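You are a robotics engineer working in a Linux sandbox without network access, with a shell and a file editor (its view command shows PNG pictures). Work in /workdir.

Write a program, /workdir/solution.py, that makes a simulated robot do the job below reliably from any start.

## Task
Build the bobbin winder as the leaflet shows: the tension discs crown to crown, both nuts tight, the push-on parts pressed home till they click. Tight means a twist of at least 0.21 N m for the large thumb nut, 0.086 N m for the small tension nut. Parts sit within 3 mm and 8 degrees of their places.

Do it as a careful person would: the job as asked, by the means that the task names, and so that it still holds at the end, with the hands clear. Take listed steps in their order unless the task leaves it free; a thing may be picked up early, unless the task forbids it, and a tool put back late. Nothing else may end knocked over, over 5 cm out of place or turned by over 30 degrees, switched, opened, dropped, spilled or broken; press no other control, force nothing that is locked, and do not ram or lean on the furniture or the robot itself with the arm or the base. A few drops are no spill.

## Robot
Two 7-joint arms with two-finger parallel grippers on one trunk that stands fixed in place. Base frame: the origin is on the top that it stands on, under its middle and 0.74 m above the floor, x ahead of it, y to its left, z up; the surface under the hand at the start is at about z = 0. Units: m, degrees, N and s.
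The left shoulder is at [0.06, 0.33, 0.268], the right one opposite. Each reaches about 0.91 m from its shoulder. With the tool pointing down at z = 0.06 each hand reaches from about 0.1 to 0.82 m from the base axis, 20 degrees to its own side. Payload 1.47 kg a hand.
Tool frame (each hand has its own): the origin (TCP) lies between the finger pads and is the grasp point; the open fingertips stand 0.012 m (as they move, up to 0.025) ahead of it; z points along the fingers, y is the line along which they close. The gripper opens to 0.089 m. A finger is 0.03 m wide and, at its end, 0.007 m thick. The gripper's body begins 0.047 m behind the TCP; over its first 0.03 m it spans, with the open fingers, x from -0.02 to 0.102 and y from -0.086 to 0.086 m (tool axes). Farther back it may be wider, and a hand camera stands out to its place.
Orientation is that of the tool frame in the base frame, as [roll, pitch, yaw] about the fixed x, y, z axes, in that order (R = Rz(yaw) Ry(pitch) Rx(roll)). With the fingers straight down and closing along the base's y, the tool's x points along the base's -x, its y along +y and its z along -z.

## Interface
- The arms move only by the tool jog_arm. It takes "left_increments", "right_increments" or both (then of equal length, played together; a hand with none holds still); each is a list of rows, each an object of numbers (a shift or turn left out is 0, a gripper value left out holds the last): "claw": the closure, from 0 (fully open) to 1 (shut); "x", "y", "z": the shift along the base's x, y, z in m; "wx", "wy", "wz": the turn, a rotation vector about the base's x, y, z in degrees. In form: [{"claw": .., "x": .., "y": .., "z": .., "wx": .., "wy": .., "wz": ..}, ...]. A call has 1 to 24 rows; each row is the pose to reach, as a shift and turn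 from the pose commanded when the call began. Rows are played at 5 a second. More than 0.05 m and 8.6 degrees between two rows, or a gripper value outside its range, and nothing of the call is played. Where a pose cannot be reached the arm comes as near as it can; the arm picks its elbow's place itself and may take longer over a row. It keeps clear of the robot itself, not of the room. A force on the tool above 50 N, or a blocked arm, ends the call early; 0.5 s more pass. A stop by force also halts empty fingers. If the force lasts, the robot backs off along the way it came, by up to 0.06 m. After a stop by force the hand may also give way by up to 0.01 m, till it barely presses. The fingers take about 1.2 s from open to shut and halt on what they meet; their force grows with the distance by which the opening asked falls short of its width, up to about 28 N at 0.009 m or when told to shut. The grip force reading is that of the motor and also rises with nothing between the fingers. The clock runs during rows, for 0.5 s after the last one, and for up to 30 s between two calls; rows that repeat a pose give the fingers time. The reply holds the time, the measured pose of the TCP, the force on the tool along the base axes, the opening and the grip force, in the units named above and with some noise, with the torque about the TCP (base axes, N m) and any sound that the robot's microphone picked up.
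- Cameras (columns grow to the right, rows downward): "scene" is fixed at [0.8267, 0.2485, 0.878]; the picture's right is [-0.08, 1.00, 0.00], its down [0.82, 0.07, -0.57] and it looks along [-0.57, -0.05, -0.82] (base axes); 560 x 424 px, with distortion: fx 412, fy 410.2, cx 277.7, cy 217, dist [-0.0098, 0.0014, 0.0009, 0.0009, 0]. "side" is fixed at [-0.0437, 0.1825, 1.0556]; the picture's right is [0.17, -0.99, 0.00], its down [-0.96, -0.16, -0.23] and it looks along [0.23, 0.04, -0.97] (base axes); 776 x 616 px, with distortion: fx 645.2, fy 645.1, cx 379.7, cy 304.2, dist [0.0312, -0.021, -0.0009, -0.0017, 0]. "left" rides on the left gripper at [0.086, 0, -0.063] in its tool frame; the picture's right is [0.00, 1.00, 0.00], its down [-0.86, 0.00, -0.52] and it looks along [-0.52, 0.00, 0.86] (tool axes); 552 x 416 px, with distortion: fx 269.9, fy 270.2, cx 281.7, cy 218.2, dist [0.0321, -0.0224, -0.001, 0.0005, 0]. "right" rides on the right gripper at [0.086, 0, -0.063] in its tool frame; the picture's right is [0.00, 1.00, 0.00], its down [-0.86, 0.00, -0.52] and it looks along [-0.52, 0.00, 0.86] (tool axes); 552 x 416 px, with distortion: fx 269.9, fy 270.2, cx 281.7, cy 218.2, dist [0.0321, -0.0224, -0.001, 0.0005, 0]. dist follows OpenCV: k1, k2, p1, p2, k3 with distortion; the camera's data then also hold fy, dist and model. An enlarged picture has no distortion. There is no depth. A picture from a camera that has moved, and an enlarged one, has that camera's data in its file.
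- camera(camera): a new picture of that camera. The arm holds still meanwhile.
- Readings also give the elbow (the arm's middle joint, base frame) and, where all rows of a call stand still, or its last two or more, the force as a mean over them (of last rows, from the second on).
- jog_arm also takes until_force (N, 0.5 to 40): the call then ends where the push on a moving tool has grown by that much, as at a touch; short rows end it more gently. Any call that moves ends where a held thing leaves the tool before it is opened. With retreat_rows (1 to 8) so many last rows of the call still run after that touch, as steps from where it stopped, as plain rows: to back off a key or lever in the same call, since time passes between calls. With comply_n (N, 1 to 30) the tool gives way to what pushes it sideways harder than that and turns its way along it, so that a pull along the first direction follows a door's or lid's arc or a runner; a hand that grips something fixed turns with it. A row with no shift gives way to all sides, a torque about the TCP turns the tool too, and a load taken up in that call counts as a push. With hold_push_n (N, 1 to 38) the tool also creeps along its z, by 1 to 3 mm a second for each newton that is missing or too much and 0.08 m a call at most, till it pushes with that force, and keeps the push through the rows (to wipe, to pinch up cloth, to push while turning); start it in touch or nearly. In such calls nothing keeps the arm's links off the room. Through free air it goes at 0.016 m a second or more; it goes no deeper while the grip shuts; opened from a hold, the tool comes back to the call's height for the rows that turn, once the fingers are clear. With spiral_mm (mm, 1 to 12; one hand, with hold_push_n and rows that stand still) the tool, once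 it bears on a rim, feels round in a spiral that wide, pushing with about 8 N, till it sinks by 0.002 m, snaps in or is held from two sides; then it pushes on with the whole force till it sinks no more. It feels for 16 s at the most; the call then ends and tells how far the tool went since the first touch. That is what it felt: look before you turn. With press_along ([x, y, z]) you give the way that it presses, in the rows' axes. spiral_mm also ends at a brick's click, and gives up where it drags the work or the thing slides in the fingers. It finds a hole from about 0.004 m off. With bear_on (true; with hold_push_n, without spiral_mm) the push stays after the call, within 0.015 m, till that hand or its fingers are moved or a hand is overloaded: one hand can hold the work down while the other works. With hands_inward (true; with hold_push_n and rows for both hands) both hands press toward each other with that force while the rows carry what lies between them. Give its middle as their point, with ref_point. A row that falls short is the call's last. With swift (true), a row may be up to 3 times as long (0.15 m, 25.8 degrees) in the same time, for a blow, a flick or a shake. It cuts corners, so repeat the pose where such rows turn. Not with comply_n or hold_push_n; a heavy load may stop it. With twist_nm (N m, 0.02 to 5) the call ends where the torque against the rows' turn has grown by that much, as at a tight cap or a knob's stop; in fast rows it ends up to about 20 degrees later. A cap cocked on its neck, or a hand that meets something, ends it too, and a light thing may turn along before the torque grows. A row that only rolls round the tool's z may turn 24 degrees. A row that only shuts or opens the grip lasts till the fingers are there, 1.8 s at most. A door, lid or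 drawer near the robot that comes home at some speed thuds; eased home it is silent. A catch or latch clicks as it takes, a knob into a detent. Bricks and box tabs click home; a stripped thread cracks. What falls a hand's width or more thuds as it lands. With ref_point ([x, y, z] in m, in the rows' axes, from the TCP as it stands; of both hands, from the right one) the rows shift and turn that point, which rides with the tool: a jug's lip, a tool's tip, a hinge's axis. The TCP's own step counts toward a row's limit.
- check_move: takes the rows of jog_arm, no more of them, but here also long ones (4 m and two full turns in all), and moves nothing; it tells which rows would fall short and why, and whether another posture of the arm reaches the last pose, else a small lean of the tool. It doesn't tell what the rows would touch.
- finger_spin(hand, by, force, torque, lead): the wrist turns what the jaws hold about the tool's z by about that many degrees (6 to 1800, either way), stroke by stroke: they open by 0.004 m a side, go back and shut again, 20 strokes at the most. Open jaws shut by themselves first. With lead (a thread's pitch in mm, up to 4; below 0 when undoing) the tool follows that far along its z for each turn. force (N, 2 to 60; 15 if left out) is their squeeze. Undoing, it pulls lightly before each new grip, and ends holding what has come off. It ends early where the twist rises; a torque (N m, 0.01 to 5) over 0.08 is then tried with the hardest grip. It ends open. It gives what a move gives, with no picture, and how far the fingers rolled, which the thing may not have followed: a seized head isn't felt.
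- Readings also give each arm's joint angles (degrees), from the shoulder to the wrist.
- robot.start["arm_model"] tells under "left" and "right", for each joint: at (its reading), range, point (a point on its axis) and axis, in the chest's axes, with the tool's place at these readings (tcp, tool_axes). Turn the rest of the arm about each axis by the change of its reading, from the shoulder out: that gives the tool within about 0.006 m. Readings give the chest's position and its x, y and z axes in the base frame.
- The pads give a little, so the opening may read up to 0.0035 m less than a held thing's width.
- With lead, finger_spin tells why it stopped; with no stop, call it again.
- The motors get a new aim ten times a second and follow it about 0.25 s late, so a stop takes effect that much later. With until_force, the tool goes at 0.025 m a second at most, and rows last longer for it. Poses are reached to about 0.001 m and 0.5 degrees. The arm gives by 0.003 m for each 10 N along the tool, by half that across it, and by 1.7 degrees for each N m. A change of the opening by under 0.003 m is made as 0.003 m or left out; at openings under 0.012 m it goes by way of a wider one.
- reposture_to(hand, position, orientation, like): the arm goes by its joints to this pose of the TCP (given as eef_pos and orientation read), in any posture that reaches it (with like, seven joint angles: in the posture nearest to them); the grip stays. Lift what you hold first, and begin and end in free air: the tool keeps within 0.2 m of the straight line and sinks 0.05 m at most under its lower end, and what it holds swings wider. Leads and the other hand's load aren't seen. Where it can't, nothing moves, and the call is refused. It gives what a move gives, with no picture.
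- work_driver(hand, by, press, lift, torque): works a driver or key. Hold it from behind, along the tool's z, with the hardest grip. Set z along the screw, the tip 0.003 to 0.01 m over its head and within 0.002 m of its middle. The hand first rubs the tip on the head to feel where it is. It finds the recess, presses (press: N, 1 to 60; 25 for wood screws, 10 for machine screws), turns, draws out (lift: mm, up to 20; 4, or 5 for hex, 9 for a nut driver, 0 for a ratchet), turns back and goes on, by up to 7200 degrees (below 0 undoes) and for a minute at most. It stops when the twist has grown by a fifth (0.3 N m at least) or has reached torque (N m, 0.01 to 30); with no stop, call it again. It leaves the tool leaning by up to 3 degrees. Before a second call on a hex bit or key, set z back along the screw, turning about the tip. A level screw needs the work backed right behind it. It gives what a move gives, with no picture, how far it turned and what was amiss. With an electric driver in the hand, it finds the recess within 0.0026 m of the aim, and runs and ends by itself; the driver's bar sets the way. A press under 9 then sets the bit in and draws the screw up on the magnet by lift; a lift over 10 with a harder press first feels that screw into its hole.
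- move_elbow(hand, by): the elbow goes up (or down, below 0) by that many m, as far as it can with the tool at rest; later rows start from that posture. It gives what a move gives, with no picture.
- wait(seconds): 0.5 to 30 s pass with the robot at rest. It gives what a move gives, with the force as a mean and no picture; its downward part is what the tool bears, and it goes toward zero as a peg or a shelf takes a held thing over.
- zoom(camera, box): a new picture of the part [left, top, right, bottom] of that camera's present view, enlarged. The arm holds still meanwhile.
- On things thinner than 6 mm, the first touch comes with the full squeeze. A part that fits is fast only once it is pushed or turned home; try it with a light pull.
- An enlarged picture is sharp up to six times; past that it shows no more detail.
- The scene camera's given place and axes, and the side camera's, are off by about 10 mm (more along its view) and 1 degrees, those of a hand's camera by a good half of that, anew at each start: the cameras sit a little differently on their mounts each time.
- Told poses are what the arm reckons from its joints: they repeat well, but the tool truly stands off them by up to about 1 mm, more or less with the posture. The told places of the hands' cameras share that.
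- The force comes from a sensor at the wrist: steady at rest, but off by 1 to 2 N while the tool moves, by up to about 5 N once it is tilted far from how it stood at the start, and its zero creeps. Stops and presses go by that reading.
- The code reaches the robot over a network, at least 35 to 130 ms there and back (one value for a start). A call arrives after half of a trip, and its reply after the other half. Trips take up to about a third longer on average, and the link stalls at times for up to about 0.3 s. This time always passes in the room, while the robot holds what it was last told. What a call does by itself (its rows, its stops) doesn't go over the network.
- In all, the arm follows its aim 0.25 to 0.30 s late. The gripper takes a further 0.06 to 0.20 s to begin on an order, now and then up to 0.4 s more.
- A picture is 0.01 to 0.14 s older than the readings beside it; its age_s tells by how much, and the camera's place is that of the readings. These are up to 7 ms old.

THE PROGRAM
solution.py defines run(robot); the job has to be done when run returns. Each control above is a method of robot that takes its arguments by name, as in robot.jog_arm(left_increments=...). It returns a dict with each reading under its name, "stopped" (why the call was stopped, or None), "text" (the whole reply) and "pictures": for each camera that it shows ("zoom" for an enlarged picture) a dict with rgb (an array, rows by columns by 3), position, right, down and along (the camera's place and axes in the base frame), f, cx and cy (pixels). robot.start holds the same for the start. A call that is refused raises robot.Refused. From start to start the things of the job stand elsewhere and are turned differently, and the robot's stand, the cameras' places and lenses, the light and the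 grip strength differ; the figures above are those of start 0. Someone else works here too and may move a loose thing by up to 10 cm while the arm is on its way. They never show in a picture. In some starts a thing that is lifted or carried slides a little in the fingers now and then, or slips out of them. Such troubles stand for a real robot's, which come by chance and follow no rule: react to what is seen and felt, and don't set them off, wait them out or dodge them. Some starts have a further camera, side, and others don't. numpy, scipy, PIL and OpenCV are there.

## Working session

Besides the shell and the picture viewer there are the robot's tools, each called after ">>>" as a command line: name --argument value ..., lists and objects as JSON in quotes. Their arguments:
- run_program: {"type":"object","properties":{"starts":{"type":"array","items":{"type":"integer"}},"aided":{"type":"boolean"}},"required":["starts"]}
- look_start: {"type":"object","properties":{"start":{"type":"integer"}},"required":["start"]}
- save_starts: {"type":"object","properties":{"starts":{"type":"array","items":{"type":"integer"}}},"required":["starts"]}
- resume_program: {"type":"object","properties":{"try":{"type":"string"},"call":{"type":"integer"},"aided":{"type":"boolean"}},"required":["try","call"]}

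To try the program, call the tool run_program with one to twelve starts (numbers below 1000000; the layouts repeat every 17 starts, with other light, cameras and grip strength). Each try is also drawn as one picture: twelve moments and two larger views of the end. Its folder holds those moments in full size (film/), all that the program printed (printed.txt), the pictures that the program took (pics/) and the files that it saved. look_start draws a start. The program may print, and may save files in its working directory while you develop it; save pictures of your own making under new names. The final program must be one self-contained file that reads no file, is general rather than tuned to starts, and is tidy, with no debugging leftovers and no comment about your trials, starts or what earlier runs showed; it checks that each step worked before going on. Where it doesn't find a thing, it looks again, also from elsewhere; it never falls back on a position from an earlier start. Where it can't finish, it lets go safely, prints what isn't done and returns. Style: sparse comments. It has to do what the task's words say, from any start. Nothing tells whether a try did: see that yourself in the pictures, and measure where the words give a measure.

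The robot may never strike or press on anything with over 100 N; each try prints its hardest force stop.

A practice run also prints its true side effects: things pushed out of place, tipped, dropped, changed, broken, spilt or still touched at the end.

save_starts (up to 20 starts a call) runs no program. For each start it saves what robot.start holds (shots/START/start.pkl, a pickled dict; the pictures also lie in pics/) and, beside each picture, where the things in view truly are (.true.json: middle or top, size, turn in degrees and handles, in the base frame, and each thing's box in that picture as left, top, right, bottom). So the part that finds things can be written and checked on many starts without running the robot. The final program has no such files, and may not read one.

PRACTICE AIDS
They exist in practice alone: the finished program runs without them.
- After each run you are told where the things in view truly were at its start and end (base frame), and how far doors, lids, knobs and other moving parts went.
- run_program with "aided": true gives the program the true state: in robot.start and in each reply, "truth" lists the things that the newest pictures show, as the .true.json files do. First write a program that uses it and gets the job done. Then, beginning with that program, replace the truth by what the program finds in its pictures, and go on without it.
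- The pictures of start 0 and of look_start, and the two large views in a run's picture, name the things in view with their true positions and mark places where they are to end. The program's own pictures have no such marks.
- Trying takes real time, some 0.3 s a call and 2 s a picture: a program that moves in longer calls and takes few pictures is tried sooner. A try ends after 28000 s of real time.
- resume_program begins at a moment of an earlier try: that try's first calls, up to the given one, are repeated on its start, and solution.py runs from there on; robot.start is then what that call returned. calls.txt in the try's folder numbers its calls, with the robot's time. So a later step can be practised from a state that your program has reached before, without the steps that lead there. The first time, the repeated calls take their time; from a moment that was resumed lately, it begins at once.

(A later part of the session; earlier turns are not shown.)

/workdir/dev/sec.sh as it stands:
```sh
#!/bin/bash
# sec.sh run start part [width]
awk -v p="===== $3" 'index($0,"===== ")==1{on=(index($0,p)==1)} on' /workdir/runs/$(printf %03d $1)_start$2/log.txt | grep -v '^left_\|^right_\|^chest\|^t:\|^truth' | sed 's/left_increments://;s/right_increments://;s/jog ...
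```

```bash
cd /workdir; dev/sec.sh 38 54 "large nut" 230 | head -90
```

```text
===== large nut 394.7 49.695347178
 [397.2] reposture_to hand:left like:[-45, -17, 0, 159, 0, 39, -152] -> [281.2 552.2 97.4] w32.8 F [ 0.3 0.2 -0.5] dq 3.0 | 
 [398.6] jog 2r:claw=0.56 -> [281.3 552. 97.2] w38.8 F [ 0.4 0.2 -0.5] | 
 [399.7] wait seconds:0.5 -> [281.3 552. 97.2] w38.8 F [ 0.4 0.1 -0.4] | 
 view 93 left at [281. 552. 8.] 52.800000000000004
 seen [281. 552. 8.] [('large nut', 61, np.float64(0.62), 0, [280.8, 551.4, 8.4])]
PICK large nut left cost 2.5 lean 0 off [-0.49 -0.69 -0. ] [-0. 0. -0.] grip [ 0. -0. 29.07]
 [401.1] jog 2r:x=-0.49 y=-0.69 z=-49.00 wx=-0.00 wy=0.00 -> [280.1 551.4 48.6] w38.8 F [0.3 0.7 0. ] | 
 [402.7] jog 5r:z=-16.00 until_force:4 -> [280.8 551.7 32.2] w38.8 F [ 0. 0.3 -0.4] | 
 [404.0] jog 3r:z=-3.00 until_force:3 -> [280.7 551.5 28.9] w38.8 F [ 0.1 0.2 -0.3] | 
 [405.9] jog 3r:claw=1.00 -> [280.6 551.6 29.9] w27.6 F [-0.1 0.2 0. ] | 
 [407.0] wait seconds:0.5 -> [280.6 551.6 29.9] w27.6 F [-0.1 0.3 -0.1] | 
 view 94 left at [280. 551. 8.] 50.0
GRIP large nut rest [-0.34 0.14 0.05 0.06 0.23 0. ] 0.64
 [408.3] jog 2r:z=6.00 -> [280.9 551.8 35.1] w27.6 F [ 0.4 0.3 -0.8] | 
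 [409.6] jog 2r:z=62.00 -> [281. 551.3 97.6] w0.0 F [ 0.2 0.3 -0.5] stopped in row 2 (left hand): the held thing left the tool; the commanded pose is now the | 
PRINT MISHAP 409.6 the large nut slipped out of the fingers
 [411.2] jog 2r:claw=0.56 -> [281. 551.3 97.6] w38.8 F [ 0.2 0.4 -0.5] | 
 [413.0] reposture_to hand:left like:[-39, -43, 0, 149, 0, 74, -144] -> [265.7 495. 252.9] w38.8 F [ 0.1 0.5 -0.4] dq 3.0 | 
 [414.9] jog 2r:claw=0.00 -> [265.7 495. 252.8] w88.8 F [ 0.2 0.5 -0.4] | 
 [416.0] wait seconds:0.5 -> [265.7 495. 252.8] w88.8 F [ 0.2 0.5 -0.6] | 
 view 95 left at [281. 552. 8.] 300
 view 96 left at [243. 581. 8.] 80
 seen [243. 581. 8.] [('large nut', 86, np.float64(0.72), 180, [236.7, 580.2, 6.6])]
 [418.4] reposture_to hand:left like:[-57, -18, 0, 159, 0, 39, -117] -> [230.1 591.7 97.6] w88.8 F [ 0.5 0. -0.4] dq 2.0 | 
 [419.5] wait seconds:0.5 -> [230.1 591.7 97.8] w88.8 F [ 0.1 0.4 -0.5] | 
 view 97 left at [237. 580. 7.] 200
 view 98 left at [237. 580. 7.] 52.800000000000004
 seen [237. 580. 7.] [('large nut', 89, np.float64(0.73), 180, [236.7, 580.0, 6.6])]
 [452.1] jog 2r:claw=1.00 -> [230.2 591.7 97.7] w0.0 F [ 0. 0.2 -0.2] | 
 [453.0] reposture_to hand:left like:[-56, -20, 0, 159, 0, 41, -116] -> [232.8 587.1 107.2] w0.0 F [ 0.1 0.4 -0.1] dq 2.0 | 
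NUDGE large nut [232.68 586.9 39.56] [ 20. -34.64 0. ] lean 0 cost 0.3
 [454.2] jog 2r:z=-60.00 -> [233.1 587. 47.4] w0.0 F [-0.3 -0.1 -0.2] | 
 [456.1] jog 6r:z=-8.00 until_force:3 -> [233. 586.7 39.6] w0.0 F [ 0.3 0.1 -0.2] | 
 [459.0] jog 11r: hold_push_n:5 press_along:[0, 0, -1] -> [233.2 587. 39.1] w0.0 F [-1.1 -2. 5.8] | 
 [462.5] jog 14r:x=20.00 y=-34.64 hold_push_n:5 press_along:[0, 0, -1] -> [253.3 553.3 39. ] w0.0 F [-0.6 2.2 4.3] | 
 [463.7] jog 3r:z=12.00 -> [252.7 551.7 49. ] w0.0 F [ 0. 0.3 -0.2] | 
 [464.8] jog 2r:z=56.00 -> [252.6 552.3 105.6] w0.0 F [0.1 0. 0.3] | 
 [466.7] reposture_to hand:left like:[-41, -46, 0, 150, 0, 76, -131] -> [250.7 497.1 252.8] w0.0 F [ 0.2 0. -0.1] dq 3.0 | 
 [469.0] jog 2r:claw=0.00 -> [250.5 497.1 252.4] w88.8 F [ 0.3 0.2 -0.2] | 
 [470.1] wait seconds:0.5 -> [250.5 497.1 252.4] w88.8 F [ 0.3 0.2 -0.2] | 
 view 99 left at [251. 556. 8.] 300
 view 100 left at [263. 547. 8.] 80
 seen [263. 547. 8.] [('large nut', 70, np.float64(0.63), 180, [256.7, 546.3, 6.6])]
 view 101 left at [ 71. 714. 8.] 80
 seen [ 71. 714. 8.] [('spring', 12, np.float64(0.43), 90, [69.9, 721.1, 6.3])]
 [503.0] jog 2r:claw=1.00 -> [250.5 497.1 252.3] w0.0 F [ 0.5 0.3 -0.2] | 
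 [504.6] reposture_to hand:left like:[-49, -23, 0, 161, 0, 42, -109] -> [252.7 553. 106.7] w0.0 F [0.2 0.3 0. ] dq 2.0 | 
NUDGE large nut [252.75 553.2 39.56] [ 20. -34.64 0. ] lean 0 cost 0.6
 [505.8] jog 2r:z=-60.00 -> [252.7 553.5 48.3] w0.0 F [ 0.3 0. -0.1] | 
 [507.7] jog 6r:z=-8.00 until_force:3 -> [252.3 553. 39.6] w0.0 F [0.3 0.6 0.1] | 
 [510.6] jog 11r: hold_push_n:5 press_along:[0, 0, -1] -> [252.5 553.4 39.1] w0.0 F [-1.2 -1.2 6.1] | 
 [514.1] jog 14r:x=20.00 y=-34.64 hold_push_n:5 press_along:[0, 0, -1] -> [273.3 519.6 39.3] w0.0 F [-1. 2.1 4.6] | 
 [515.4] jog 3r:z=12.00 -> [272.8 518.3 49. ] w0.0 F [ 0.2 0.4 -0.2] | 
 [516.4] jog 2r:z=56.00 -> [272.5 517.6 104.6] w0.0 F [ 0.2 0.4 -0.3] | 
 [518.3] reposture_to hand:left like:[-35, -50, 0, 152, 0, 78, -140] -> [255.3 465.6 253. ] w0.0 F [ 0.2 0.3 -0.1] dq 3.0 | 
 [520.5] jog 2r:claw=0.00 -> [255.6 465.5 252.9] w88.8 F [0.2 0.3 0. ] | 
 [521.7] wait seconds:0.5 -> [255.6 465.5 252.9] w88.8 F [0.2 0.3 0. ] | 
 view 102 left at [271. 522. 8.] 300
 view 103 left at [281. 513. 8.] 80
 seen [281. 513. 8.] [('large nut', 67, np.float64(0.61), 180, [277.1, 512.4, 6.6])]
 [554.3] jog 2r:claw=1.00 -> [255.6 465.5 252.9] w0.0 F [0.2 0.1 0.1] | 
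 [555.9] reposture_to hand:left like:[-41, -25, 0, 162, 0, 42, -131] -> [276.9 520.1 108.2] w0.0 F [0. 0.3 0.1] dq 1.0 | 
NUDGE large nut [277.13 520.4 39.56] [ -0. -40. 0.] lean 0 cost 0.7
 [557.1] jog 2r:z=-60.00 -> [277. 520.3 47.7] w0.0 F [0.3 0.3 0.1] | 
 [558.9] jog 6r:z=-8.00 until_force:3 -> [277.5 520.4 40. ] w0.0 F [0. 0.1 0.3] | 
 [561.8] jog 11r: hold_push_n:5 press_along:[0, 0, -1] -> [277.8 520.6 39.2] w0.0 F [ 0.1 -0.4 5.1] | 
 [565.3] jog 14r:y=-40.00 hold_push_n:5 press_along:[0, 0, -1] -> [278.6 482.4 39.3] w0.0 F [0. 3.1 5.7] | 
 [566.6] jog 3r:z=12.00 -> [276.7 480. 48.7] w0.0 F [0.2 0.4 0. ] | 
 [567.7] jog 2r:z=56.00 -> [276.8 480.1 104.5] w0.0 F [0.3 0.5 0. ] | 
 [569.5] reposture_to hand:left like:[-29, -56, 0, 155, 0, 81, -149] -> [248.1 433.9 252.7] w0.0 F [0. 0.2 0. ] dq 1.0 | 
 [571.8] jog 2r:claw=0.00 -> [247.8 433.7 252.7] w88.8 F [ 0. 0.1 -0.4] | 
 [572.9] wait seconds:0.5 -> [247.8 433.7 252.7] w88.8 F [ 0.1 0.2 -0.3] | 
 view 104 left at [277. 484. 8.] 300
 view 105 left at [282. 472. 8.] 80
 seen [282. 472. 8.] [('large nut', 72, np.float64(0.63), 180, [277.0, 472.8, 6.6])]
 view 106 left at [331. 327. 20.] 80
 seen [331. 327. 20.] []
 [605.8] jog 2r:claw=1.00 -> [247.8 433.7 252.6] w0.0 F [-0.1 0.1 -0.2] | 
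 [607.4] reposture_to hand:left like:[-35, -31, 0, 167, 0, 44, -125] -> [277. 480.3 108.2] w0.0 F [-0.1 -0.1 0.1] dq 3.0 | 
NUDGE large nut [277.04 480.76 39.56] [ -0. -40. 0.] lean 0 cost 1.2
 [608.6] jog 2r:z=-60.00 -> [276.6 480.4 48. ] w0.0 F [-0.1 0. 0. ] | 
 [610.5] jog 6r:z=-8.00 until_force:3 -> [277.2 480.9 39.9] w0.0 F [-0.3 0. 0.1] | 
 [613.4] jog 11r: hold_push_n:5 press_along:[0, 0, -1] -> [277.3 481.1 39.2] w0.0 F [-2.2 -1.4 6.4] | 
 [616.9] jog 14r:y=-40.00 hold_push_n:5 press_along:[0, 0, -1] -> [277.9 441.7 39.1] w0.0 F [-0.5 2.4 4.9] | 
 [618.2] jog 3r:z=12.00 -> [276.3 440.5 48.7] w0.0 F [ 0.1 -0.1 -0.2] | 
 [619.3] jog 2r:z=56.00 -> [276.7 440.8 104.7] w0.0 F [ 0.1 0.1 -0.3] | 
PRINT MISHAP 619.3 the large nut is out of reach
 [620.9] jog 2r:claw=0.56 -> [276.8 440.8 104.6] w38.8 F [ 0. 0. -0.1] | 
 [622.9] reposture_to hand:left like:[-19, -60, 0, 156, 0, 84, -139] -> [247.5 394. 252.6] w38.8 F [-0.1 0. 0.1] dq 1.0 | 
```

View /workdir/runs/038_start54/film.png

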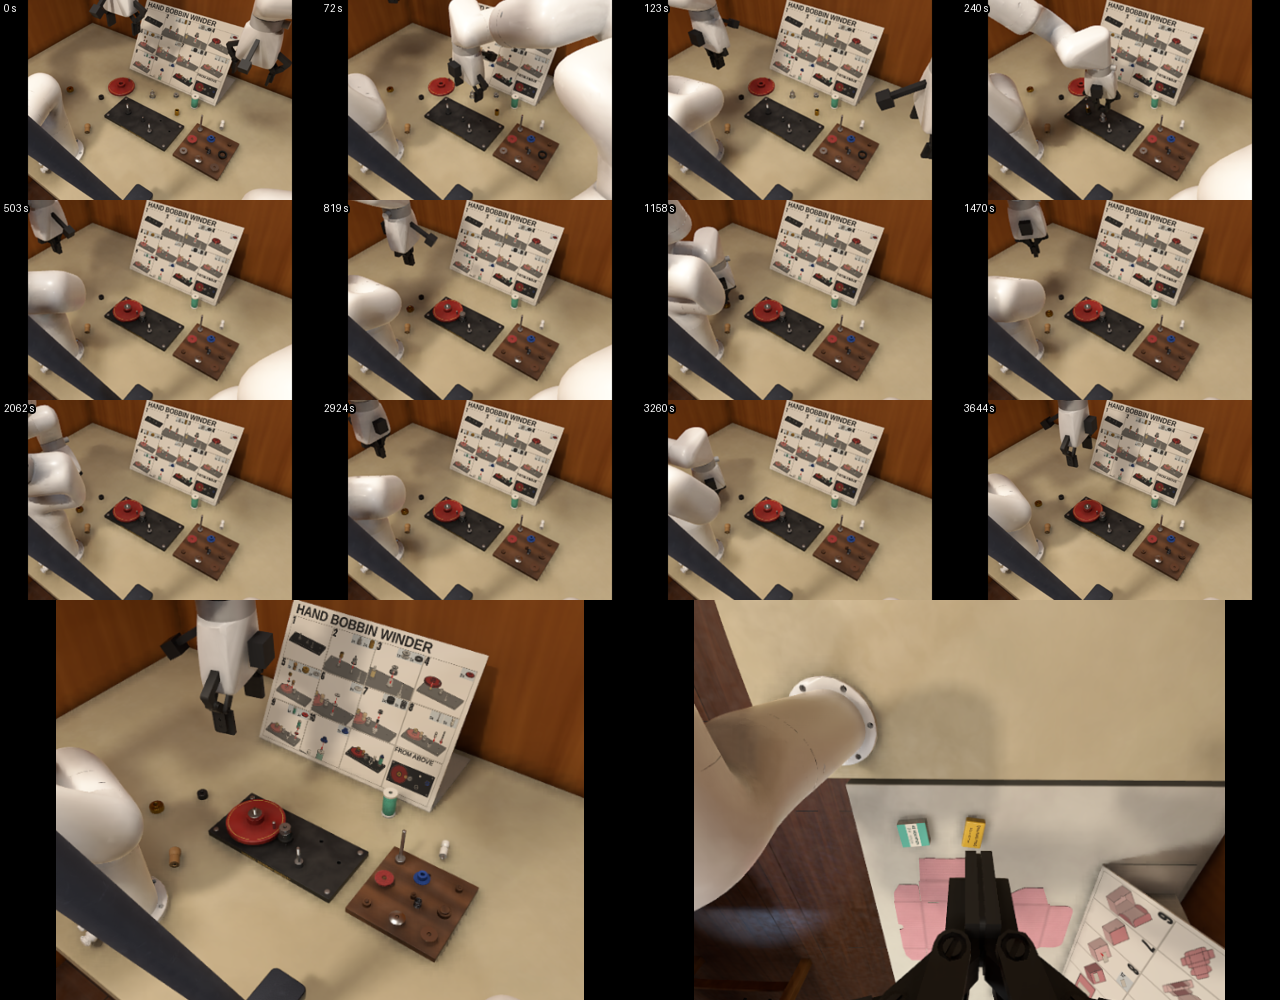

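```bash
cd /workdir; for d in runs/0{18,19,20,21,22,23,24,29,31,34,35,38}_*; do [ -f $d/log.txt ] || continue; m=$(grep 'PRINT MISHAP' $d/log.txt | sed 's/PRINT MISHAP [0-9.]* the //' | uniq -c | awk '{$1=$1};1' | tr '\n' ';'); echo "$(basename $d): $m"; done | cut -c1-260
```

```text
018_start0: 1 spindle is not where it was;
018_start1: 2 spindle slipped out of the fingers;
018_start2: 
018_start3: 1 upper disc is not where it was;
018_start4: 7 wheel would not go on;1 wheel is not in its place;1 wheel is not where it was;1 wheel is out of reach;1 wheel is not where it was;
018_start5: 1 fingers missed the wheel;12 washer is out of reach;
018_start6: 1 fingers missed the large nut;1 knob is not in its place;2 spool would not go on;
018_start7: 12 washer is out of reach;
019_start3: 
023_start10: 1 upper disc is not where it was;1 fingers missed the stopper;
023_start11: 1 fingers missed the bush;
023_start12: 1 wheel slipped out of the fingers;11 wheel is out of reach;
023_start13: 1 felt is not in its place;4 stopper would not go on;
023_start14: 
023_start15: 1 fingers missed the wheel;
023_start16: 1 fingers missed the wheel;1 PRINT MISHAP 1132.0 no hand gets over the felt;1 PRINT MISHAP 1134.4 no hand gets over the felt;1 PRINT MISHAP 1136.8 no hand gets over the felt;3 fingers missed the stopper;
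023_start8: 
023_start9: 1 bush is not where it was;12 guide post is out of reach;
024_start17: 1 fingers missed the wheel;
024_start19: 
024_start22: 1 spindle slipped out of the fingers;1 spindle is not in its place;1 spring slipped out of the fingers;2 spring is not where it was;1 spring could not be measured;1 fingers missed the spring;1 spring is not where it was;
024_start24: 
024_start25: 1 fingers missed the spindle;
024_start26: 1 spindle is not where it was;
024_start27: 1 spindle slipped out of the fingers;
024_start29: 
024_start30: 1 fingers missed the wheel;1 knob slipped out of the fingers;
024_start33: 1 fingers missed the large nut;
029_start18: 
029_start20: 
029_start21: 
029_start23: 1 bush slipped out of the fingers;1 fingers missed the bush;2 bush slipped out of the fingers;
029_start28: 1 fingers missed the spring;1 felt is not in its place;
029_start31: 
029_start32: 
029_start38: 1 wheel cannot be put on as it was held;1 wheel slipped out of the fingers;1 wheel is not where it was;13 wheel is out of reach;
031_start21: 1 large nut is out of reach;2 lower disc is not where it was;
031_start28: 1 bush slipped out of the fingers;15 bush is out of reach;
031_start38: 1 knob is not where it was;1 guide post is out of reach;3 spool pin is not where it was;
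031_start55: 2 wheel cannot be put on as it was held;7 large nut is out of reach;1 fingers missed the large nut;
034_start34: 1 upper disc would not go on;
034_start45: 1 spindle is not where it was;
035_start47: 1 fingers missed the wheel;
035_start48: 
035_start49: 
035_start50: 
035_start53: 1 tyre slipped out of the fingers;15 tyre is out of reach;
035_start54: 16 spool pin would not go on;
035_start56: 
035_start57: 
035_start58: 1 washer is out of reach;1 fingers missed the spring;
035_start59: 
035_start60: 
038_start54: 1 large nut slipped out of the fingers;15 large nut is out of reach;
```

```bash
cd /workdir; cat dev/rv.py dev/resume0.py dev/t_drop.py; grep -n "stances" -A14 src/10_vision.py | head -60
```

```text
from load import *
import glob
class Dummy:
    class Refused(Exception): pass
def loadrun(r):
    d=sorted(glob.glob(f'/workdir/runs/{int(r):03d}_*'))[0]
    o=pickle.load(open(d+'/out.pkl','rb')); o['dir']=d
    return o
def mkview(o,i,final=True):
    e=o['views'][i]
    return View(e['pic'],o['state']['hands'][e['side']][0] if final else e['mount'],e['tool'],e['width'])
def mkjob(o,cls=None):
    r=Dummy(); r.start=o['start']; j=(cls or Bench)(r)
    for k,v in o['state'].items():
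        if k=='things': j.things={n:[Block(*b) for b in bl] for n,bl in v.items()}
        elif k=='hands':
            for h in j.hands: h.mount,h.plate=v[h.side]
        else: setattr(j,k,v)
    return j
def loadrun2(r,s):
    d=f'/workdir/runs/{int(r):03d}_start{s}'; o=pickle.load(open(d+'/out.pkl','rb')); o['dir']=d; return o
SURVEY={s:(9 if s in (0,2,4,8) else 7 if s==3 else 10) for s in range(17)}
NAMES={'axle bush':'bush','drive wheel':'wheel','flat washer':'washer','bobbin spindle':'spindle','steel bobbin':'bobbin','tension disc':'disc','tension spring':'spring','felt pad':'felt','mint thread spool':'spool','large thumb nut':'large nut','crank knob':'knob','rubber tyre':'tyre','small tension nut':'small nut','guide post':'guide post','spool pin':'spool pin','spool stopper':'stopper'}
def tname(t):
    n=NAMES.get(t['name'],t['name'])
    return n if n!='disc' else 'lower disc' if t['tilt']<90 else 'upper disc'
def truths(o,upto=None):
    T={}
    for e in o['views'][:upto]:
        for t in e['truth']: T[tname(t)]=t
    return T
import re
def job_at(r,s,i):
    """The job as it stood at view i of a run."""
    o=loadrun2(r,s); j=mkjob(o,Job); e=o['views'][i]
    j.built=dict(e['built']); j.sightings=[{n:Guess(50,1,p)} for n,p in e['loose'].items()]
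    for line in open(o['dir']+'/log.txt'):
        if line.startswith(f'  view {i} '): break
        m=re.search(r'reposture_to hand:(\w+) like:(\[.*?\])',line)
        if m: j.hands[m[1]=='right'].joints=np.radians(eval(m[2]))
    for k,h in enumerate(j.hands):
        if 'joints' in e: h.joints=e['joints'][k]
        h.pose=h.aim=h.tools(h.joints[None])[0]
    h=j.busy=j.hands[e['side']=='right']; h.width=e['width']
    if e['held']: h.held,h.held_width=e['held'],e['width']; j.set_grip(h,e['grip'])
    j.sort_out()
    return o,j,h


def restore0(robot, run, start, index):
    o = pickle.load(open(f'/workdir/runs/{run:03d}_start{start}/out.pkl', 'rb'))
    now = dict(robot.start); robot.start.update({**o['start'], **{k: v for k, v in now.items() if k != 'pictures'}})
    job = Job(robot); e = o['views'][index]
    for k, v in o['state'].items():
        if k == 'things': job.things = {n: [Block(*b) for b in bl] for n, bl in v.items()}
        elif k == 'hands':
            for h in job.hands: h.mount, h.plate = v[h.side]
        else: setattr(job, k, v)
    job.built = dict(e['built']); job.sightings = [{n: Guess(60, 0.8, p)} for n, p in e['loose'].items()]
    job.fast = {n for n in job.fast if n in job.built}
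    hand = job.busy = job.hands[e['side'] == 'right']
    hand.hover = hand.pose[2, 3]
    if e['held']:
        hand.held, hand.held_width, hand.came_from = e['held'], hand.width, np.eye(4); job.set_grip(hand, e['grip'])
    job.sort_out(); TR['job'] = job
    return job, hand
from rv import *
import sys
def profile(r,s,only=None):
    o=loadrun2(r,s)
    for i,e in enumerate(o['views']):
        if e['fn']!='measure_grip' or o['views'][i-1]['fn'] in ('inspect',) or (only and e['held'] not in only): continue
        v=View(e['pic'],e['mount'],e['tool'],e['width']); name=e['held']; solid=PARTS[name].solid
        down=unit(-v.tool[2,:3]*[1,0,1]); out=[]
        whole=v.support(solid,v.tool@e['grip'])[1]
        for d in np.arange(-4,17):
            f,l=v.support(solid,v.tool@moved(e['grip'],d*down),slack=0.6); out.append(f*min(1,l/whole))
        print(r,s,i,name,round(whole),' '.join('%2d'%(100*x) for x in out))
        if only: break
if __name__=='__main__':
    for r,s in [(35,54),(35,47),(35,48),(35,49),(35,50),(35,56),(35,57),(35,58),(35,59),(35,60),(34,34),(34,45),(29,28)]: profile(r,s,['spool pin'])
    profile(35,54)
29:        self.traced, self.stances = {}, self.find_stances()
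30-
31:    def find_stances(self):
32-        """The poses in which the body rests on a level, with its middle over the origin."""
33-        hull = cv2.convexHull(np.vstack([self.outline, self.outline * [-1, 1]]).astype(np.float32))[:, 0]
34-        found = []
35-        for a, b in zip(hull - self.middle[::2], np.roll(hull, -1, 0) - self.middle[::2]):
36-            along = unit(b - a)
37-            down = a - along * (a @ along)
38-            if down[0] > -1e-3 and -(a @ along) > 1 < b @ along and norm(b - a) > 0.3 * norm(down):
39-                tilt = np.degrees(np.arctan2(abs(down[0]), -down[1]))
40-                found.append(frame(norm(down) * Z, tilt * Y) @ frame(-self.middle))
41-        return sorted(found, key=lambda pose: -pose[2, 2])
42-
43-    def edges(self, eye):
44-        """Points, tangents and lengths of the rims and silhouettes that face an eye."""
45-        sight = eye - self.middle
```

```bash
cd /workdir; cat src/20_arm.py
```

```text
# ---------------------------------------------------------------- moving

Block = namedtuple('Block', 'pose half rounding')
Option = namedtuple('Option', 'cost hand tag width pose hover joints low_joints')
FULL_OPENING = 89
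SELF_CLEARANCE = 18  # about how near the robot lets its parts come to each other
NOTHING = np.zeros((0, 4))
JOINT_STIFFNESS = np.array([790, 1140, 1140, 1540, 450, 550, 220])  # N m a radian

# Spheres round the links of the right arm as it stands straight up: link, x, y, z from its foot, radius.
ARM_SPHERES = np.array([
    [0, 15, 0, 62, 64], [0, 0, 0, 120, 50], [1, 0, 0, 180, 50], [1, 0, 0, 225, 50], [1, 0, -4, 268, 54],
    [2, 0, 76, 268, 50], [2, 0, 80, 320, 46], [2, 0, 76, 378, 48], [2, 0, 0, 380, 50], [2, 0, 0, 445, 46],
    [3, 5, 0, 500, 46], [3, 52, 5, 561, 48], [4, 52, -70, 561, 44], [4, 20, -75, 605, 40],
    [4, -20, -70, 655, 44], [4, -25, 0, 660, 46], [4, -25, 0, 715, 42], [5, -25, 0, 760, 42],
    [5, -25, -35, 800, 38], [5, -25, -65, 850, 34], [5, -25, -62, 904, 42], [6, -25, 0, 904, 42],
    [6, -65, 0, 905, 42], [6, -101, 0, 890, 44], [6, -101, 0, 950, 42]], float)
ARM_LINK = ARM_SPHERES[:, 0].astype(int)


def cylinder(foot, radius, height):
    return Block(foot @ frame(height / 2 * Z), (0, 0, height / 2), radius)


def box(base, low, high):
    low, high = np.array(low, float), np.array(high, float)
    return Block(base @ frame((low + high) / 2), (high - low) / 2, 0)


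MAST = [cylinder(frame(), 50, 45), cylinder(frame(), 38, 92), box(frame(), (-120, -25, 88), (72, 25, 108)),
        cylinder(frame((0, 0, 100), -16.7 * Y), 21, 800), box(frame(), (-330, -110, 820), (-100, 110, 1000))]
BULGE = cylinder(frame((15.5, 0, 20)), 63.5, 80)
FOOT = [cylinder(frame(), 64, 12), BULGE, box(frame(), (-110, -30, 0), (0, 30, 55))]


def distances(blocks, spheres):
    """The gap from each sphere (x, y, z, radius) to the nearest of the blocks."""
    gaps, centres = np.full(spheres.shape[:-1], 150.0), spheres[..., :3].reshape(-1, 3)
    low, high = centres.min(0, initial=1e4) - 150, centres.max(0, initial=-1e4) + 150
    for pose, half, rounding in blocks:
        if norm(np.clip(place_of(pose), low, high) - place_of(pose)) > sum(half) + rounding:
            continue
        local = abs((spheres[..., :3] - place_of(pose)) @ pose[:3, :3]) - half
        x, y, z = np.moveaxis(local, -1, 0)
        across = np.hypot(np.maximum(x, 0), np.maximum(y, 0)) + np.minimum(np.maximum(x, y), 0) - rounding
        outside = np.hypot(np.maximum(across, 0), np.maximum(z, 0))
        gaps = np.minimum(gaps, outside + np.minimum(np.maximum(across, z), 0))
    return gaps - spheres[..., 3]


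def carried(poses, spheres):
    centres = np.einsum('nij,kj->nki', poses[:, :3, :3], spheres[:, :3]) + place_of(poses)[:, None]
    return np.concatenate([centres, np.broadcast_to(spheres[:, 3:], (*centres.shape[:2], 1))], -1)


def sphere_gap(a, b):
    gaps = norm(a[:, :, None, :3] - b[:, None, :, :3]) - a[:, :, None, 3] - b[:, None, :, 3]
    return gaps.min((1, 2))


def finger_spheres(width):
    tip, y = tip_reach(width), width / 2
    half = [(x, y + 3.5, tip - back, 3.5) for x in (-11.5, -4, 4, 11.5) for back in (3.5, 12)]
    half += [(x, y + 6, tip - back, 6) for x in (-9.5, 0, 9.5) for back in (23, 35)]
    half += [(x, y + out, tip - 0.5, 0.5) for x in (-14.5, 14.5) for out in (0.5, 6.5)]
    return np.vstack([half, np.array(half) * [1, -1, 1, 1]])


def palm_spheres(width):
    tip, y = tip_reach(width), width / 2
    half = [(0, y + 10, tip - 43, 12), (0, y + 25, tip - 53, 12), (0, y + 38, tip - 65, 13), (0, 31, -59, 24),
            (14, 43, -46, 10), (-14, 43, -46, 10), (14, 16, -46, 10), (-14, 16, -46, 10), (0, 24, -90, 32),
            (0, 16, -122, 40)]
    middle = [(0, 0, -59, 24), (0, 0, -160, 44), (-42, 0, -88, 22), (-42, 0, -106, 22), (92, 0, -72, 27),
              (70, 0, -96, 11), (52, 0, -110, 11), (0, -48, -152, 14)]
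    return np.vstack([half, np.array(half) * [1, -1, 1, 1], middle])


def length_of(postures):
    """About how far the hand travels through these postures."""
    return (abs(np.diff(postures, axis=0)) @ [600, 600, 450, 450, 250, 250, 110]).sum()


def downward(yaw, tilt=0):
    """Fingers down with the camera toward yaw; a positive tilt lowers the camera."""
    return frame(turn=yaw * Z) @ frame(turn=tilt * Y) @ frame(turn=180 * X)


class Hand:
    """One arm: its kinematics, its latest readings and what is known of its camera."""

    def __init__(self, start, side):
        model = start['arm_model'][side]
        chest = 1000 * np.array(start['chest position'])
        self.side, self.limits = side, np.radians(model['range']) + [0.07, -0.07]
        self.points, self.axes = 1000 * np.array(model['point']) + chest, unit(np.array(model['axis'], float))
        tool = frame(1000 * np.array(model['tcp']) + chest)
        tool[:3, :3] = Rotation.from_matrix(np.array(model['tool_axes']).T).as_matrix()
        upright = self.links(-np.radians([model['at']]))[0]
        self.tool = upright[7] @ tool
        self.points = np.array([apply(link, point) for link, point in zip(upright, self.points)])
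        self.axes = np.array([link[:3, :3] @ axis for link, axis in zip(upright, self.axes)])
        self.foot, self.sense = self.points[0] * [1, 1, 0], np.sign(self.axes[0, 2])
        self.shape = np.c_[ARM_SPHERES[:, 1:4] * [1, self.sense, 1] + self.foot, ARM_SPHERES[:, 4]]
        self.mount, self.plate, self.hover, self.balked = np.eye(4), None, 0, []
        self.empty()
        self.read(start)
        self.aim = self.pose

    def empty(self):
        self.held, self.held_width, self.grip, self.came_from, self.load = None, 0, None, None, NOTHING

    def read(self, reply):
        if self.side + '_eef_pos' in reply:
            self.pose = frame(1000 * np.array(reply[self.side + '_eef_pos']))
            self.pose[:3, :3] = Rotation.from_euler('xyz', reply[self.side + '_orientation'], True).as_matrix()
            self.joints = np.radians(reply[self.side + '_joint angles'])
            self.width = 1000 * reply[self.side + '_width']
            self.force = np.array(reply[self.side + '_contact_force'])
            self.torque = np.array(reply[self.side + '_ft_torque'])

    def links(self, joints):
        links = np.tile(np.eye(4), (len(joints), 8, 1, 1))
        for j in range(7):
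            cross, step = np.cross(np.eye(3), self.axes[j]), links[:, j + 1]
            angle = joints[:, j, None, None]
            step[:, :3, :3] += np.sin(angle) * cross + (1 - np.cos(angle)) * (cross @ cross)
            step[:, :3, 3] = self.points[j] - step[:, :3, :3] @ self.points[j]
            links[:, j + 1] = links[:, j] @ step
        return links

    def tools(self, joints):
        return self.links(joints)[:, 7] @ self.tool

    def spheres(self, joints):
        links = self.links(joints)[:, ARM_LINK]
        centres = np.einsum('nkij,kj->nki', links[..., :3, :3], self.shape[:, :3]) + place_of(links)
        return np.concatenate([centres, np.broadcast_to(self.shape[:, 3:], (*centres.shape[:2], 1))], -1)

    def hinges(self, links, points):
        """Each joint's axis, and how fast it moves a point that rides on the tool."""
        axes = np.einsum('njab,jb->nja', links[:, :7, :3, :3], self.axes)
        pivots = np.einsum('njab,jb->nja', links[:, :7, :3, :3], self.points) + place_of(links[:, :7])
        return axes, np.cross(axes, points[:, None] - pivots)

    def give(self):
        """How the tool shifts and turns for each newton that pushes it up."""
        (axes,), (speeds,) = self.hinges(self.links(self.joints[None]), place_of(self.pose)[None])
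        angles, along = speeds[:, 2] / 1000 / JOINT_STIFFNESS, axis_of(self.pose)
        return np.r_[angles @ speeds + 0.11 * Z + 0.17 * along[2] * along, np.degrees(angles @ axes)]

    def solve(self, poses, joints, swivel=None, rounds=30):
        """Joint angles for the poses, from a first guess, and which of them got there."""
        joints = np.array(joints, float)
        for count in range(rounds):
            links = self.links(joints)
            tools = links[:, 7] @ self.tool
            turn = Rotation.from_matrix(poses[:, :3, :3] @ tools[:, :3, :3].transpose(0, 2, 1)).as_rotvec()
            error = np.c_[place_of(poses - tools) / 300, turn]
            axes, speeds = self.hinges(links, place_of(tools))
            slopes = np.concatenate([speeds / 300, axes], 2)
            step = np.zeros_like(joints)
            if swivel is not None and count < rounds - 6:
                step[:, 2] = 0.7 * (swivel - joints[:, 2])
            rest = error - np.einsum('nj,njk->nk', step, slopes)
            damped = slopes.transpose(0, 2, 1) @ slopes + 1e-3 * np.eye(6)
            step += (slopes @ np.linalg.solve(damped, rest[..., None]))[..., 0]
            joints += step * np.minimum(1, 0.5 / (abs(step).max(1, keepdims=True) + 1e-9))
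            joints[:, :6] = np.clip(joints[:, :6], *self.limits[:6].T)
            joints[:, 6] = (joints[:, 6] + np.pi) % (2 * np.pi) - np.pi
        return joints, (norm(error) < 3e-3) & (abs(joints[:, 6]) < self.limits[6, 1])

    def postures(self, poses, swivel):
        wrist = place_of(poses) - 240 * axis_of(poses) - self.foot
        guess = np.tile([0, -0.2, 0, 1.9, 0, 1.4, 0], (len(poses), 1))
        guess[:, 0] = self.sense * np.arctan2(wrist[:, 1], wrist[:, 0]) - 0.8 * swivel
        guess[:, 2] = swivel
        tools = self.tools(guess)
        guess[:, 6] = np.sign(self.axes[6] @ axis_of(self.tool)) * np.arctan2(
            (poses[:, :3, 0] * tools[:, :3, 1]).sum(1), (poses[:, :3, 0] * tools[:, :3, 0]).sum(1))
        return self.solve(poses, guess, swivel)


class Rig:
    """The robot's controls, with moves planned round the things that are known."""

    def __init__(self, robot):
        self.robot, self.busy, self.snaps, self.still = robot, None, 0, False
        self.hands = [Hand(robot.start, side) for side in ('left', 'right')]
        feet = [block._replace(pose=moved(block.pose, hand.foot)) for hand in self.hands for block in FOOT]
        self.things = {'bench': [box(frame(), (-2000, -2000, -200), (2000, 2000, 0))], 'mast': MAST, 'feet': feet}
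        self.random, self.last_seen = np.random.default_rng(0), {}

    def other(self, hand):
        return self.hands[hand is self.hands[0]]

    def call(self, control, **arguments):
        try:
            reply = getattr(self.robot, control)(**arguments)
        except self.robot.Refused as refusal:
            raise Trouble(f'{control} was refused: {refusal}') from refusal
        self.still = control in ('wait', 'zoom')
        self.snaps += any(line.startswith('heard') and ('snap' in line or 'click' in line)
                          for line in reply['text'].splitlines())
        for hand in self.hands:
            hand.read(reply)
        return reply

    def blocks(self, skip=()):
        return [block for name, blocks in self.things.items() if name not in skip for block in blocks]

    def hand_room(self, poses, width, load=NOTHING, near=(), held=()):
        """The room round a hand; its fingers may touch the things in near, and all of it those in held."""
        fine = carried(poses, np.vstack([finger_spheres(width), load]))
        return np.minimum(distances(self.blocks((*near, *held)), fine).min(1),
                          distances(self.blocks(held), carried(poses, palm_spheres(width))).min(1))

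    def arm_room(self, hand, joints, width, other_joints=None):
        """The room between an arm and the things, and between it and the robot itself."""
        links, other = hand.spheres(joints), self.other(hand)
        palm = carried(hand.tools(joints), np.vstack([palm_spheres(width), finger_spheres(width)[::7], hand.load]))
        outer = np.concatenate([links[:, ARM_LINK >= 5], palm], 1)
        moving = np.concatenate([links[:, ARM_LINK >= 2], palm], 1)
        rest = (other.spheres(other.joints[None])[:, ARM_LINK < 2] if other_joints is None
                else self.body(other, other_joints))
        things = distances(self.blocks(('feet',)), links[:, ARM_LINK >= 2]).min(1) - 10
        return things, np.minimum(sphere_gap(outer, links[:, ARM_LINK <= 2]), sphere_gap(moving, rest))

    def body(self, hand, joints):
        joints = np.atleast_2d(joints)
        hand_shape = np.vstack([palm_spheres(FULL_OPENING), finger_spheres(FULL_OPENING)[::7]])
        return np.concatenate([hand.spheres(joints), carried(hand.tools(joints), hand_shape)], 1)

    def options(self, hand, poses, width, rise=0, costs=0, near=(), held=()):
        """The poses that a hand can take, coming straight down from rise above them; the best first."""
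        poses = np.array(poses).reshape(-1, 4, 4)
        costs, rise = np.broadcast_to(costs, len(poses)), np.broadcast_to(rise, len(poses))
        room, found = np.where(norm(place_of(poses) - hand.foot) < 900, 150.0, 0), []
        for share in np.linspace(0, 1, 1 + int(np.ceil(rise.max(initial=0) / 15))):
            index = np.flatnonzero(room > 0.5)
            level = raised(poses, share * rise)[index]
            room[index] = np.minimum(room[index], self.hand_room(level, width, near=near, held=held))
        index = np.flatnonzero(room > 0.5)
        for swivel in (0, -0.7, 0.7) if len(index) else ():
            hovers = raised(poses, rise)[index]
            high, reached = hand.postures(hovers, swivel)
            low, reached_low = hand.solve(poses[index], high, rounds=8)
            things, robot = np.minimum(self.arm_room(hand, high, width), self.arm_room(hand, low, width))
            gaps, shunned = np.minimum(things, robot), 1 - np.tanh((robot - SELF_CLEARANCE) / 4)
            strain = np.maximum(abs(low - hand.limits.mean(1)) - np.diff(hand.limits).T / 2 + 0.3, 0).sum(1)
            balked = sum((abs(hovers - pose)[:, :3] < (0.2, 0.2, 0.2, 15)).all((1, 2)) for pose in hand.balked)
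            cost = (costs[index] + 4 * np.exp(-room[index] / 4) + 4 * np.exp(-np.maximum(gaps, -20) / 15) + 6 * shunned
                    + 4 * strain + 3 * balked + 0.3 * abs(high - hand.joints).max(1) + 0.4 * abs(swivel)
                    + (norm(place_of(hovers) - hand.foot) / 620) ** 6)
            good = reached & reached_low & (gaps > -8) & (abs(high - low).max(1) < 1)
            found += [Option(cost[k], hand, index[k], width, poses[index[k]], hovers[k], high[k], low[k])
                      for k in np.flatnonzero(good)]
        return sorted(found, key=lambda option: option.cost)

    def route(self, hand, goal):
        """Postures that lead to the goal, as low as the things between allow."""
        def room(joints):
            things, robot = self.arm_room(hand, joints, hand.width, self.other(hand).joints)
            return np.c_[self.hand_room(hand.tools(joints), hand.width, hand.load), things, robot]

        def free(a, b):
            sweep = np.linspace(a, b, int(length_of([a, b]) / 18) + 2)
            return all((room(part) >= need).all() for part in (sweep[::4], sweep))

        ends = np.array([hand.joints, goal])
        need = np.minimum(room(ends).min(0) - 1.5, [12, 10, SELF_CLEARANCE + 7])
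        if free(*ends):
            return [goal]
        poses, trees = hand.tools(ends), [[ends[:1]], [ends[1:]]]
        for lift in (25, 55, 90, 140, 220):
            heights = np.maximum(poses[:, 2, 3].min() + lift - poses[:, 2, 3], 0)
            stops, reached = hand.solve(raised(poses, heights), ends, rounds=12)
            good = [reached[k] and free(ends[k], stops[k]) for k in (0, 1)]
            for k in np.flatnonzero(good):
                trees[k].append(np.array([ends[k], stops[k]]))
            first, last = trees[0][-1], trees[1][-1]
            if any(good) and free(first[-1], last[-1]):
                return [*first[1:], *last[::-1]]
        best, longest = None, np.inf
        for count in range(400):
            first, last = (tree[self.random.integers(len(tree))][-1] for tree in trees)
            share = np.clip(self.random.normal(0.5, [0.3] * 6 + [0.6]), 0, 1)
            via = first + share * (last - first) + self.random.normal(0, min(0.1 + count / 200, 0.5), 7)
            via = np.clip(via, *hand.limits.T)
            if length_of([ends[0], via, ends[1]]) < longest and free(via, via):
                ways = [sorted((np.vstack([path, via]) for path in tree), key=length_of)[:5] for tree in trees]
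                first, last = (next((path for path in paths if free(*path[-2:])), None) for paths in ways)
                for tree, path in zip(trees, (first, last)):
                    tree += [] if path is None else [path]
                if first is not None and last is not None and length_of(first) + length_of(last) < longest:
                    best, longest = [*first[1:], *last[-2::-1]], 0.95 * (length_of(first) + length_of(last))
        return best

    def swing(self, hand, joints, pose=None, halvings=2):
        """Moves the arm by its joints, in shorter legs if need be; where a pose is given, any posture of it will do."""
        start, target = hand.pose, hand.tools(joints[None])[0] if pose is None else pose
        try:
            reply = self.call('reposture_to', hand=hand.side, position=(place_of(target) / 1000).tolist(),
                              orientation=Rotation.from_matrix(target[:3, :3]).as_euler('xyz', True).tolist(),
                              like=np.degrees(joints).tolist())
        except Trouble:
            return (halvings > 0 and self.swing(hand, (hand.joints + joints) / 2, None, halvings - 1)
                    and self.swing(hand, joints, pose, halvings - 1))
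        arrived = not reply['stopped'] and norm(place_of(hand.pose - target)) < 10
        hand.aim = target if arrived else hand.pose
        self.check_hold(hand, reply)
        if reply['stopped']:
            way = unit(place_of(target - start))
            self.things['met'] = [cylinder(frame(place_of(hand.pose) + 60 * way - 40 * Z), 40, 80)]
            self.jog(hand, moved(hand.aim, -min(40, norm(place_of(hand.pose - start))) * way))
            raise Trouble('the arm met something')
        return arrived and (pose is not None or abs(hand.joints - joints).max() < 0.4)

    def travel(self, hand, goal, pose):
        """Takes the arm to a posture through free air, planning anew if a leg fails; tells whether it got there."""
        for _ in range(3):
            stops = self.route(hand, goal)
            if stops is None:
                break
            if all(min(abs(joints - hand.joints).max(), abs(joints - goal).max()) < 0.02 or self.swing(hand, joints)
                   for joints in stops[:-1]):
                return self.swing(hand, goal, pose)
        return False

    def check_hold(self, hand, reply):
        if hand.held and (hand.width < 0.6 * hand.held_width or 'left the tool' in (reply['stopped'] or '')):
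            name, self.last_seen[hand.held] = hand.held, place_of(hand.pose @ hand.grip)
            hand.empty()
            raise Trouble(f'the {name} slipped out of the fingers')

    def make_room(self, hand, postures):
        """Parks the other arm out of the way of these postures; tells whether they are clear."""
        other, busy = self.other(hand), self.body(hand, postures).reshape(1, -1, 4)

        def gap(joints):
            return sphere_gap(self.body(other, joints)[:, 5:], busy)[0]

        if gap(other.joints) < 50:
            poses = [moved(downward(yaw + turn), other.foot + apply(frame(turn=yaw * Z), (reach, 0, height)))
                     for yaw in np.sign(other.foot[1]) * np.arange(-60, 121, 15)
                     for reach, height in ((200, 330), (270, 420), (360, 380)) for turn in range(0, 360, 90)]
            options = [option for option in self.options(other, poses, other.width)[:150]
                       if gap(option.joints) > gap(other.joints) + 8]
            options.sort(key=lambda option: option.cost + 9 * np.exp(-gap(option.joints) / 50))
            any(self.travel(other, option.joints, option.hover) for option in options[:12:3])
        return gap(other.joints) > 3

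    def reach(self, options):
        """Goes to the hover of the best option that works out, sets empty jaws for it, and returns that option."""
        failed = []
        for option in sorted(options, key=lambda option: option.cost):
            hand = option.hand
            alike = sum(2 if abs(option.joints - tried.joints).max() < 0.4
                        else norm(turn_between(option.pose, tried.pose)) < 14 for tried in failed if tried.hand is hand)
            if alike > 1 or len(failed) > 5:
                continue
            if not hand.held and hand.width > option.width + 2:
                self.set_jaws(hand, option.width)
            postures = np.vstack([np.linspace(hand.joints, option.joints, 6), option.low_joints])
            if ((self.make_room(hand, postures) or self.make_room(hand, postures[-2:]))
                    and self.travel(hand, option.joints, option.hover) and self.can_jog(hand, option.pose)):
                self.busy, hand.hover = hand, option.hover[2, 3]
                if not hand.held and hand.width < option.width - 2:
                    self.set_jaws(hand, option.width)
                return option
            failed.append(option)
            hand.balked.append(option.hover)
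        return None

    def rows(self, hand, target, width=None, step=40):
        shift, turn = place_of(target - hand.aim), turn_between(hand.aim, target)
        count = int(np.clip(np.ceil(max(norm(shift) / step, norm(turn) / 8)), 1, 22))
        claw = {} if width is None else {'claw': float(np.clip(1 - width / FULL_OPENING, 0, 1))}
        return [dict(zip(('x', 'y', 'z', 'wx', 'wy', 'wz'), (np.r_[shift / 1000, turn] * k / count).tolist()), **claw)
                for k in range(1, count + 1)]

    def can_jog(self, hand, target):
        if max(norm(place_of(target - hand.pose)), norm(turn_between(hand.pose, target))) < 3:
            return True
        reply = self.robot.check_move(**{hand.side + '_increments': self.rows(hand, target)})
        return 'fall short' not in reply['text']

    def jog(self, hand, target, width=None, step=40, dwell=0, **manner):
        """Moves straight to a target; tells whether something stopped the move."""
        rows = self.rows(hand, target, width, step)
        reply = self.call('jog_arm', **{hand.side + '_increments': (rows + rows[-1:] * dwell)[:24]}, **manner)
        if reply['stopped']:
            way = unit(place_of(target - hand.aim))
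            target = moved(target, way * (way @ place_of(hand.pose - target)))
        slack = 3 + 0.6 * norm(hand.force)
        astray = norm(place_of(hand.pose - target)) > slack or norm(turn_between(hand.pose, target)) > slack
        hand.aim = hand.pose if astray else target
        self.check_hold(hand, reply)
        return bool(reply['stopped'])

    def set_jaws(self, hand, width):
        self.jog(hand, hand.aim, width, dwell=1)

    def withdraw(self, hand):
        """Goes straight up to the height from which the hand came down."""
        if hand.hover > hand.aim[2, 3] + 1:
            self.jog(hand, raised(hand.aim, hand.hover - hand.aim[2, 3]))

    def ease(self, hand, target, home, floor, limit, twist=0, slow_to=0):
        """Works a hand down the axis of `home`, where the thing that it pushes lies when the tool is at the target.

        The steps are short down to the height slow_to and wherever there is a push. They allow for the arm's give and
        yield to side forces, and a thing that sticks is twisted to and fro. It ends at the height floor, at a snap,
        or stuck under more than limit(height) newtons, and returns the height.
        """
        grip, rest, give, snaps = inverse(target) @ home, hand.force, hand.give(), self.snaps
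        drift, before = np.zeros(6), np.inf
        for count in range(70):
            (*astray, height), push = place_of(inverse(home) @ hand.pose @ grip), hand.force - rest
            stuck, before = push[2] > 2 and before - height < 0.6, height
            #L log('   ease h %.2f' % height, 'off', np.array(astray), 'F', push, 'drift', drift[:2], 'rot', turn_between(target, hand.pose), 'w %.1f' % hand.width, 'stuck' * int(stuck))
            if height < floor + 0.3 or self.snaps > snaps or push[2] > limit(height) + 4 * (not stuck):
                break
            drift[:2] = np.clip(drift[:2] + 0.12 * push[:2] - 0.5 * home[:2, :2] @ astray, -3, 3)
            free = push[2] < 2 and slow_to > height > max(floor, 0) + 7
            step = height - max(floor, 0) - 3 if free else min(2 - 0.5 * stuck, height - floor)
            level = place_of(inverse(home) @ hand.aim @ grip)[2] - step
            pose = home @ frame(level * Z, (stuck and push[2] > 5) * (-1) ** count * twist * Z) @ inverse(grip)
            sag = give * [1, 1, 0, 1, 1, 1] * (max(push[2], 0) + stuck * step / give[2])
            if not free:
                self.jog(hand, shifted(pose, drift - sag), dwell=1)
            elif self.jog(hand, shifted(pose, drift), step=4, until_force=4):
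                slow_to = place_of(inverse(home) @ hand.pose @ grip)[2] - 4
        if norm(push) > 3:
            self.jog(hand, shifted(home @ frame(height * Z) @ inverse(grip), drift), step=4)
        return height

    def zoom(self, hand, point, span):
        """A picture, about span mm high, of a point as the hand's camera sees it now."""
        if not self.still:
            self.call('wait', seconds=0.5)
        picture = self.robot.start['pictures'][hand.side]
        size = np.array(np.shape(picture['rgb'])[1::-1])
        local = apply(inverse(hand.pose @ CAMERA @ hand.mount), point)
        depth = max(local[2], 20)
        half = size / 2 * np.clip(span * picture['f'] / depth / size[1], 1 / 6, 0.99)
        middle = np.clip(local[:2] / depth * picture['f'] + (picture['cx'], picture['cy']), half + 1, size - half - 1)
        corners = np.r_[middle - half, middle + half].round().astype(int)
        reply = self.call('zoom', camera=hand.side, box=corners.tolist())
        return View(reply['pictures']['zoom'], hand.mount, hand.pose, hand.width)

    def in_sight(self, eyes, point, skip=()):
        """The least gap between the lines of sight to a point and the things in the way."""
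        rays = np.atleast_2d(np.array(eyes) - point)
        line = np.atleast_2d(point)[:, None] + rays[:, None] * np.linspace(0.1, 0.8, 22)[:, None]
        line = np.concatenate([line, np.zeros((*line.shape[:2], 1))], -1)
        columns = [cylinder(frame(hand.foot), 52, 320) for hand in self.hands]
        return distances(self.blocks(('bench', 'plate', 'board', *skip)) + columns, line).min(1)
```

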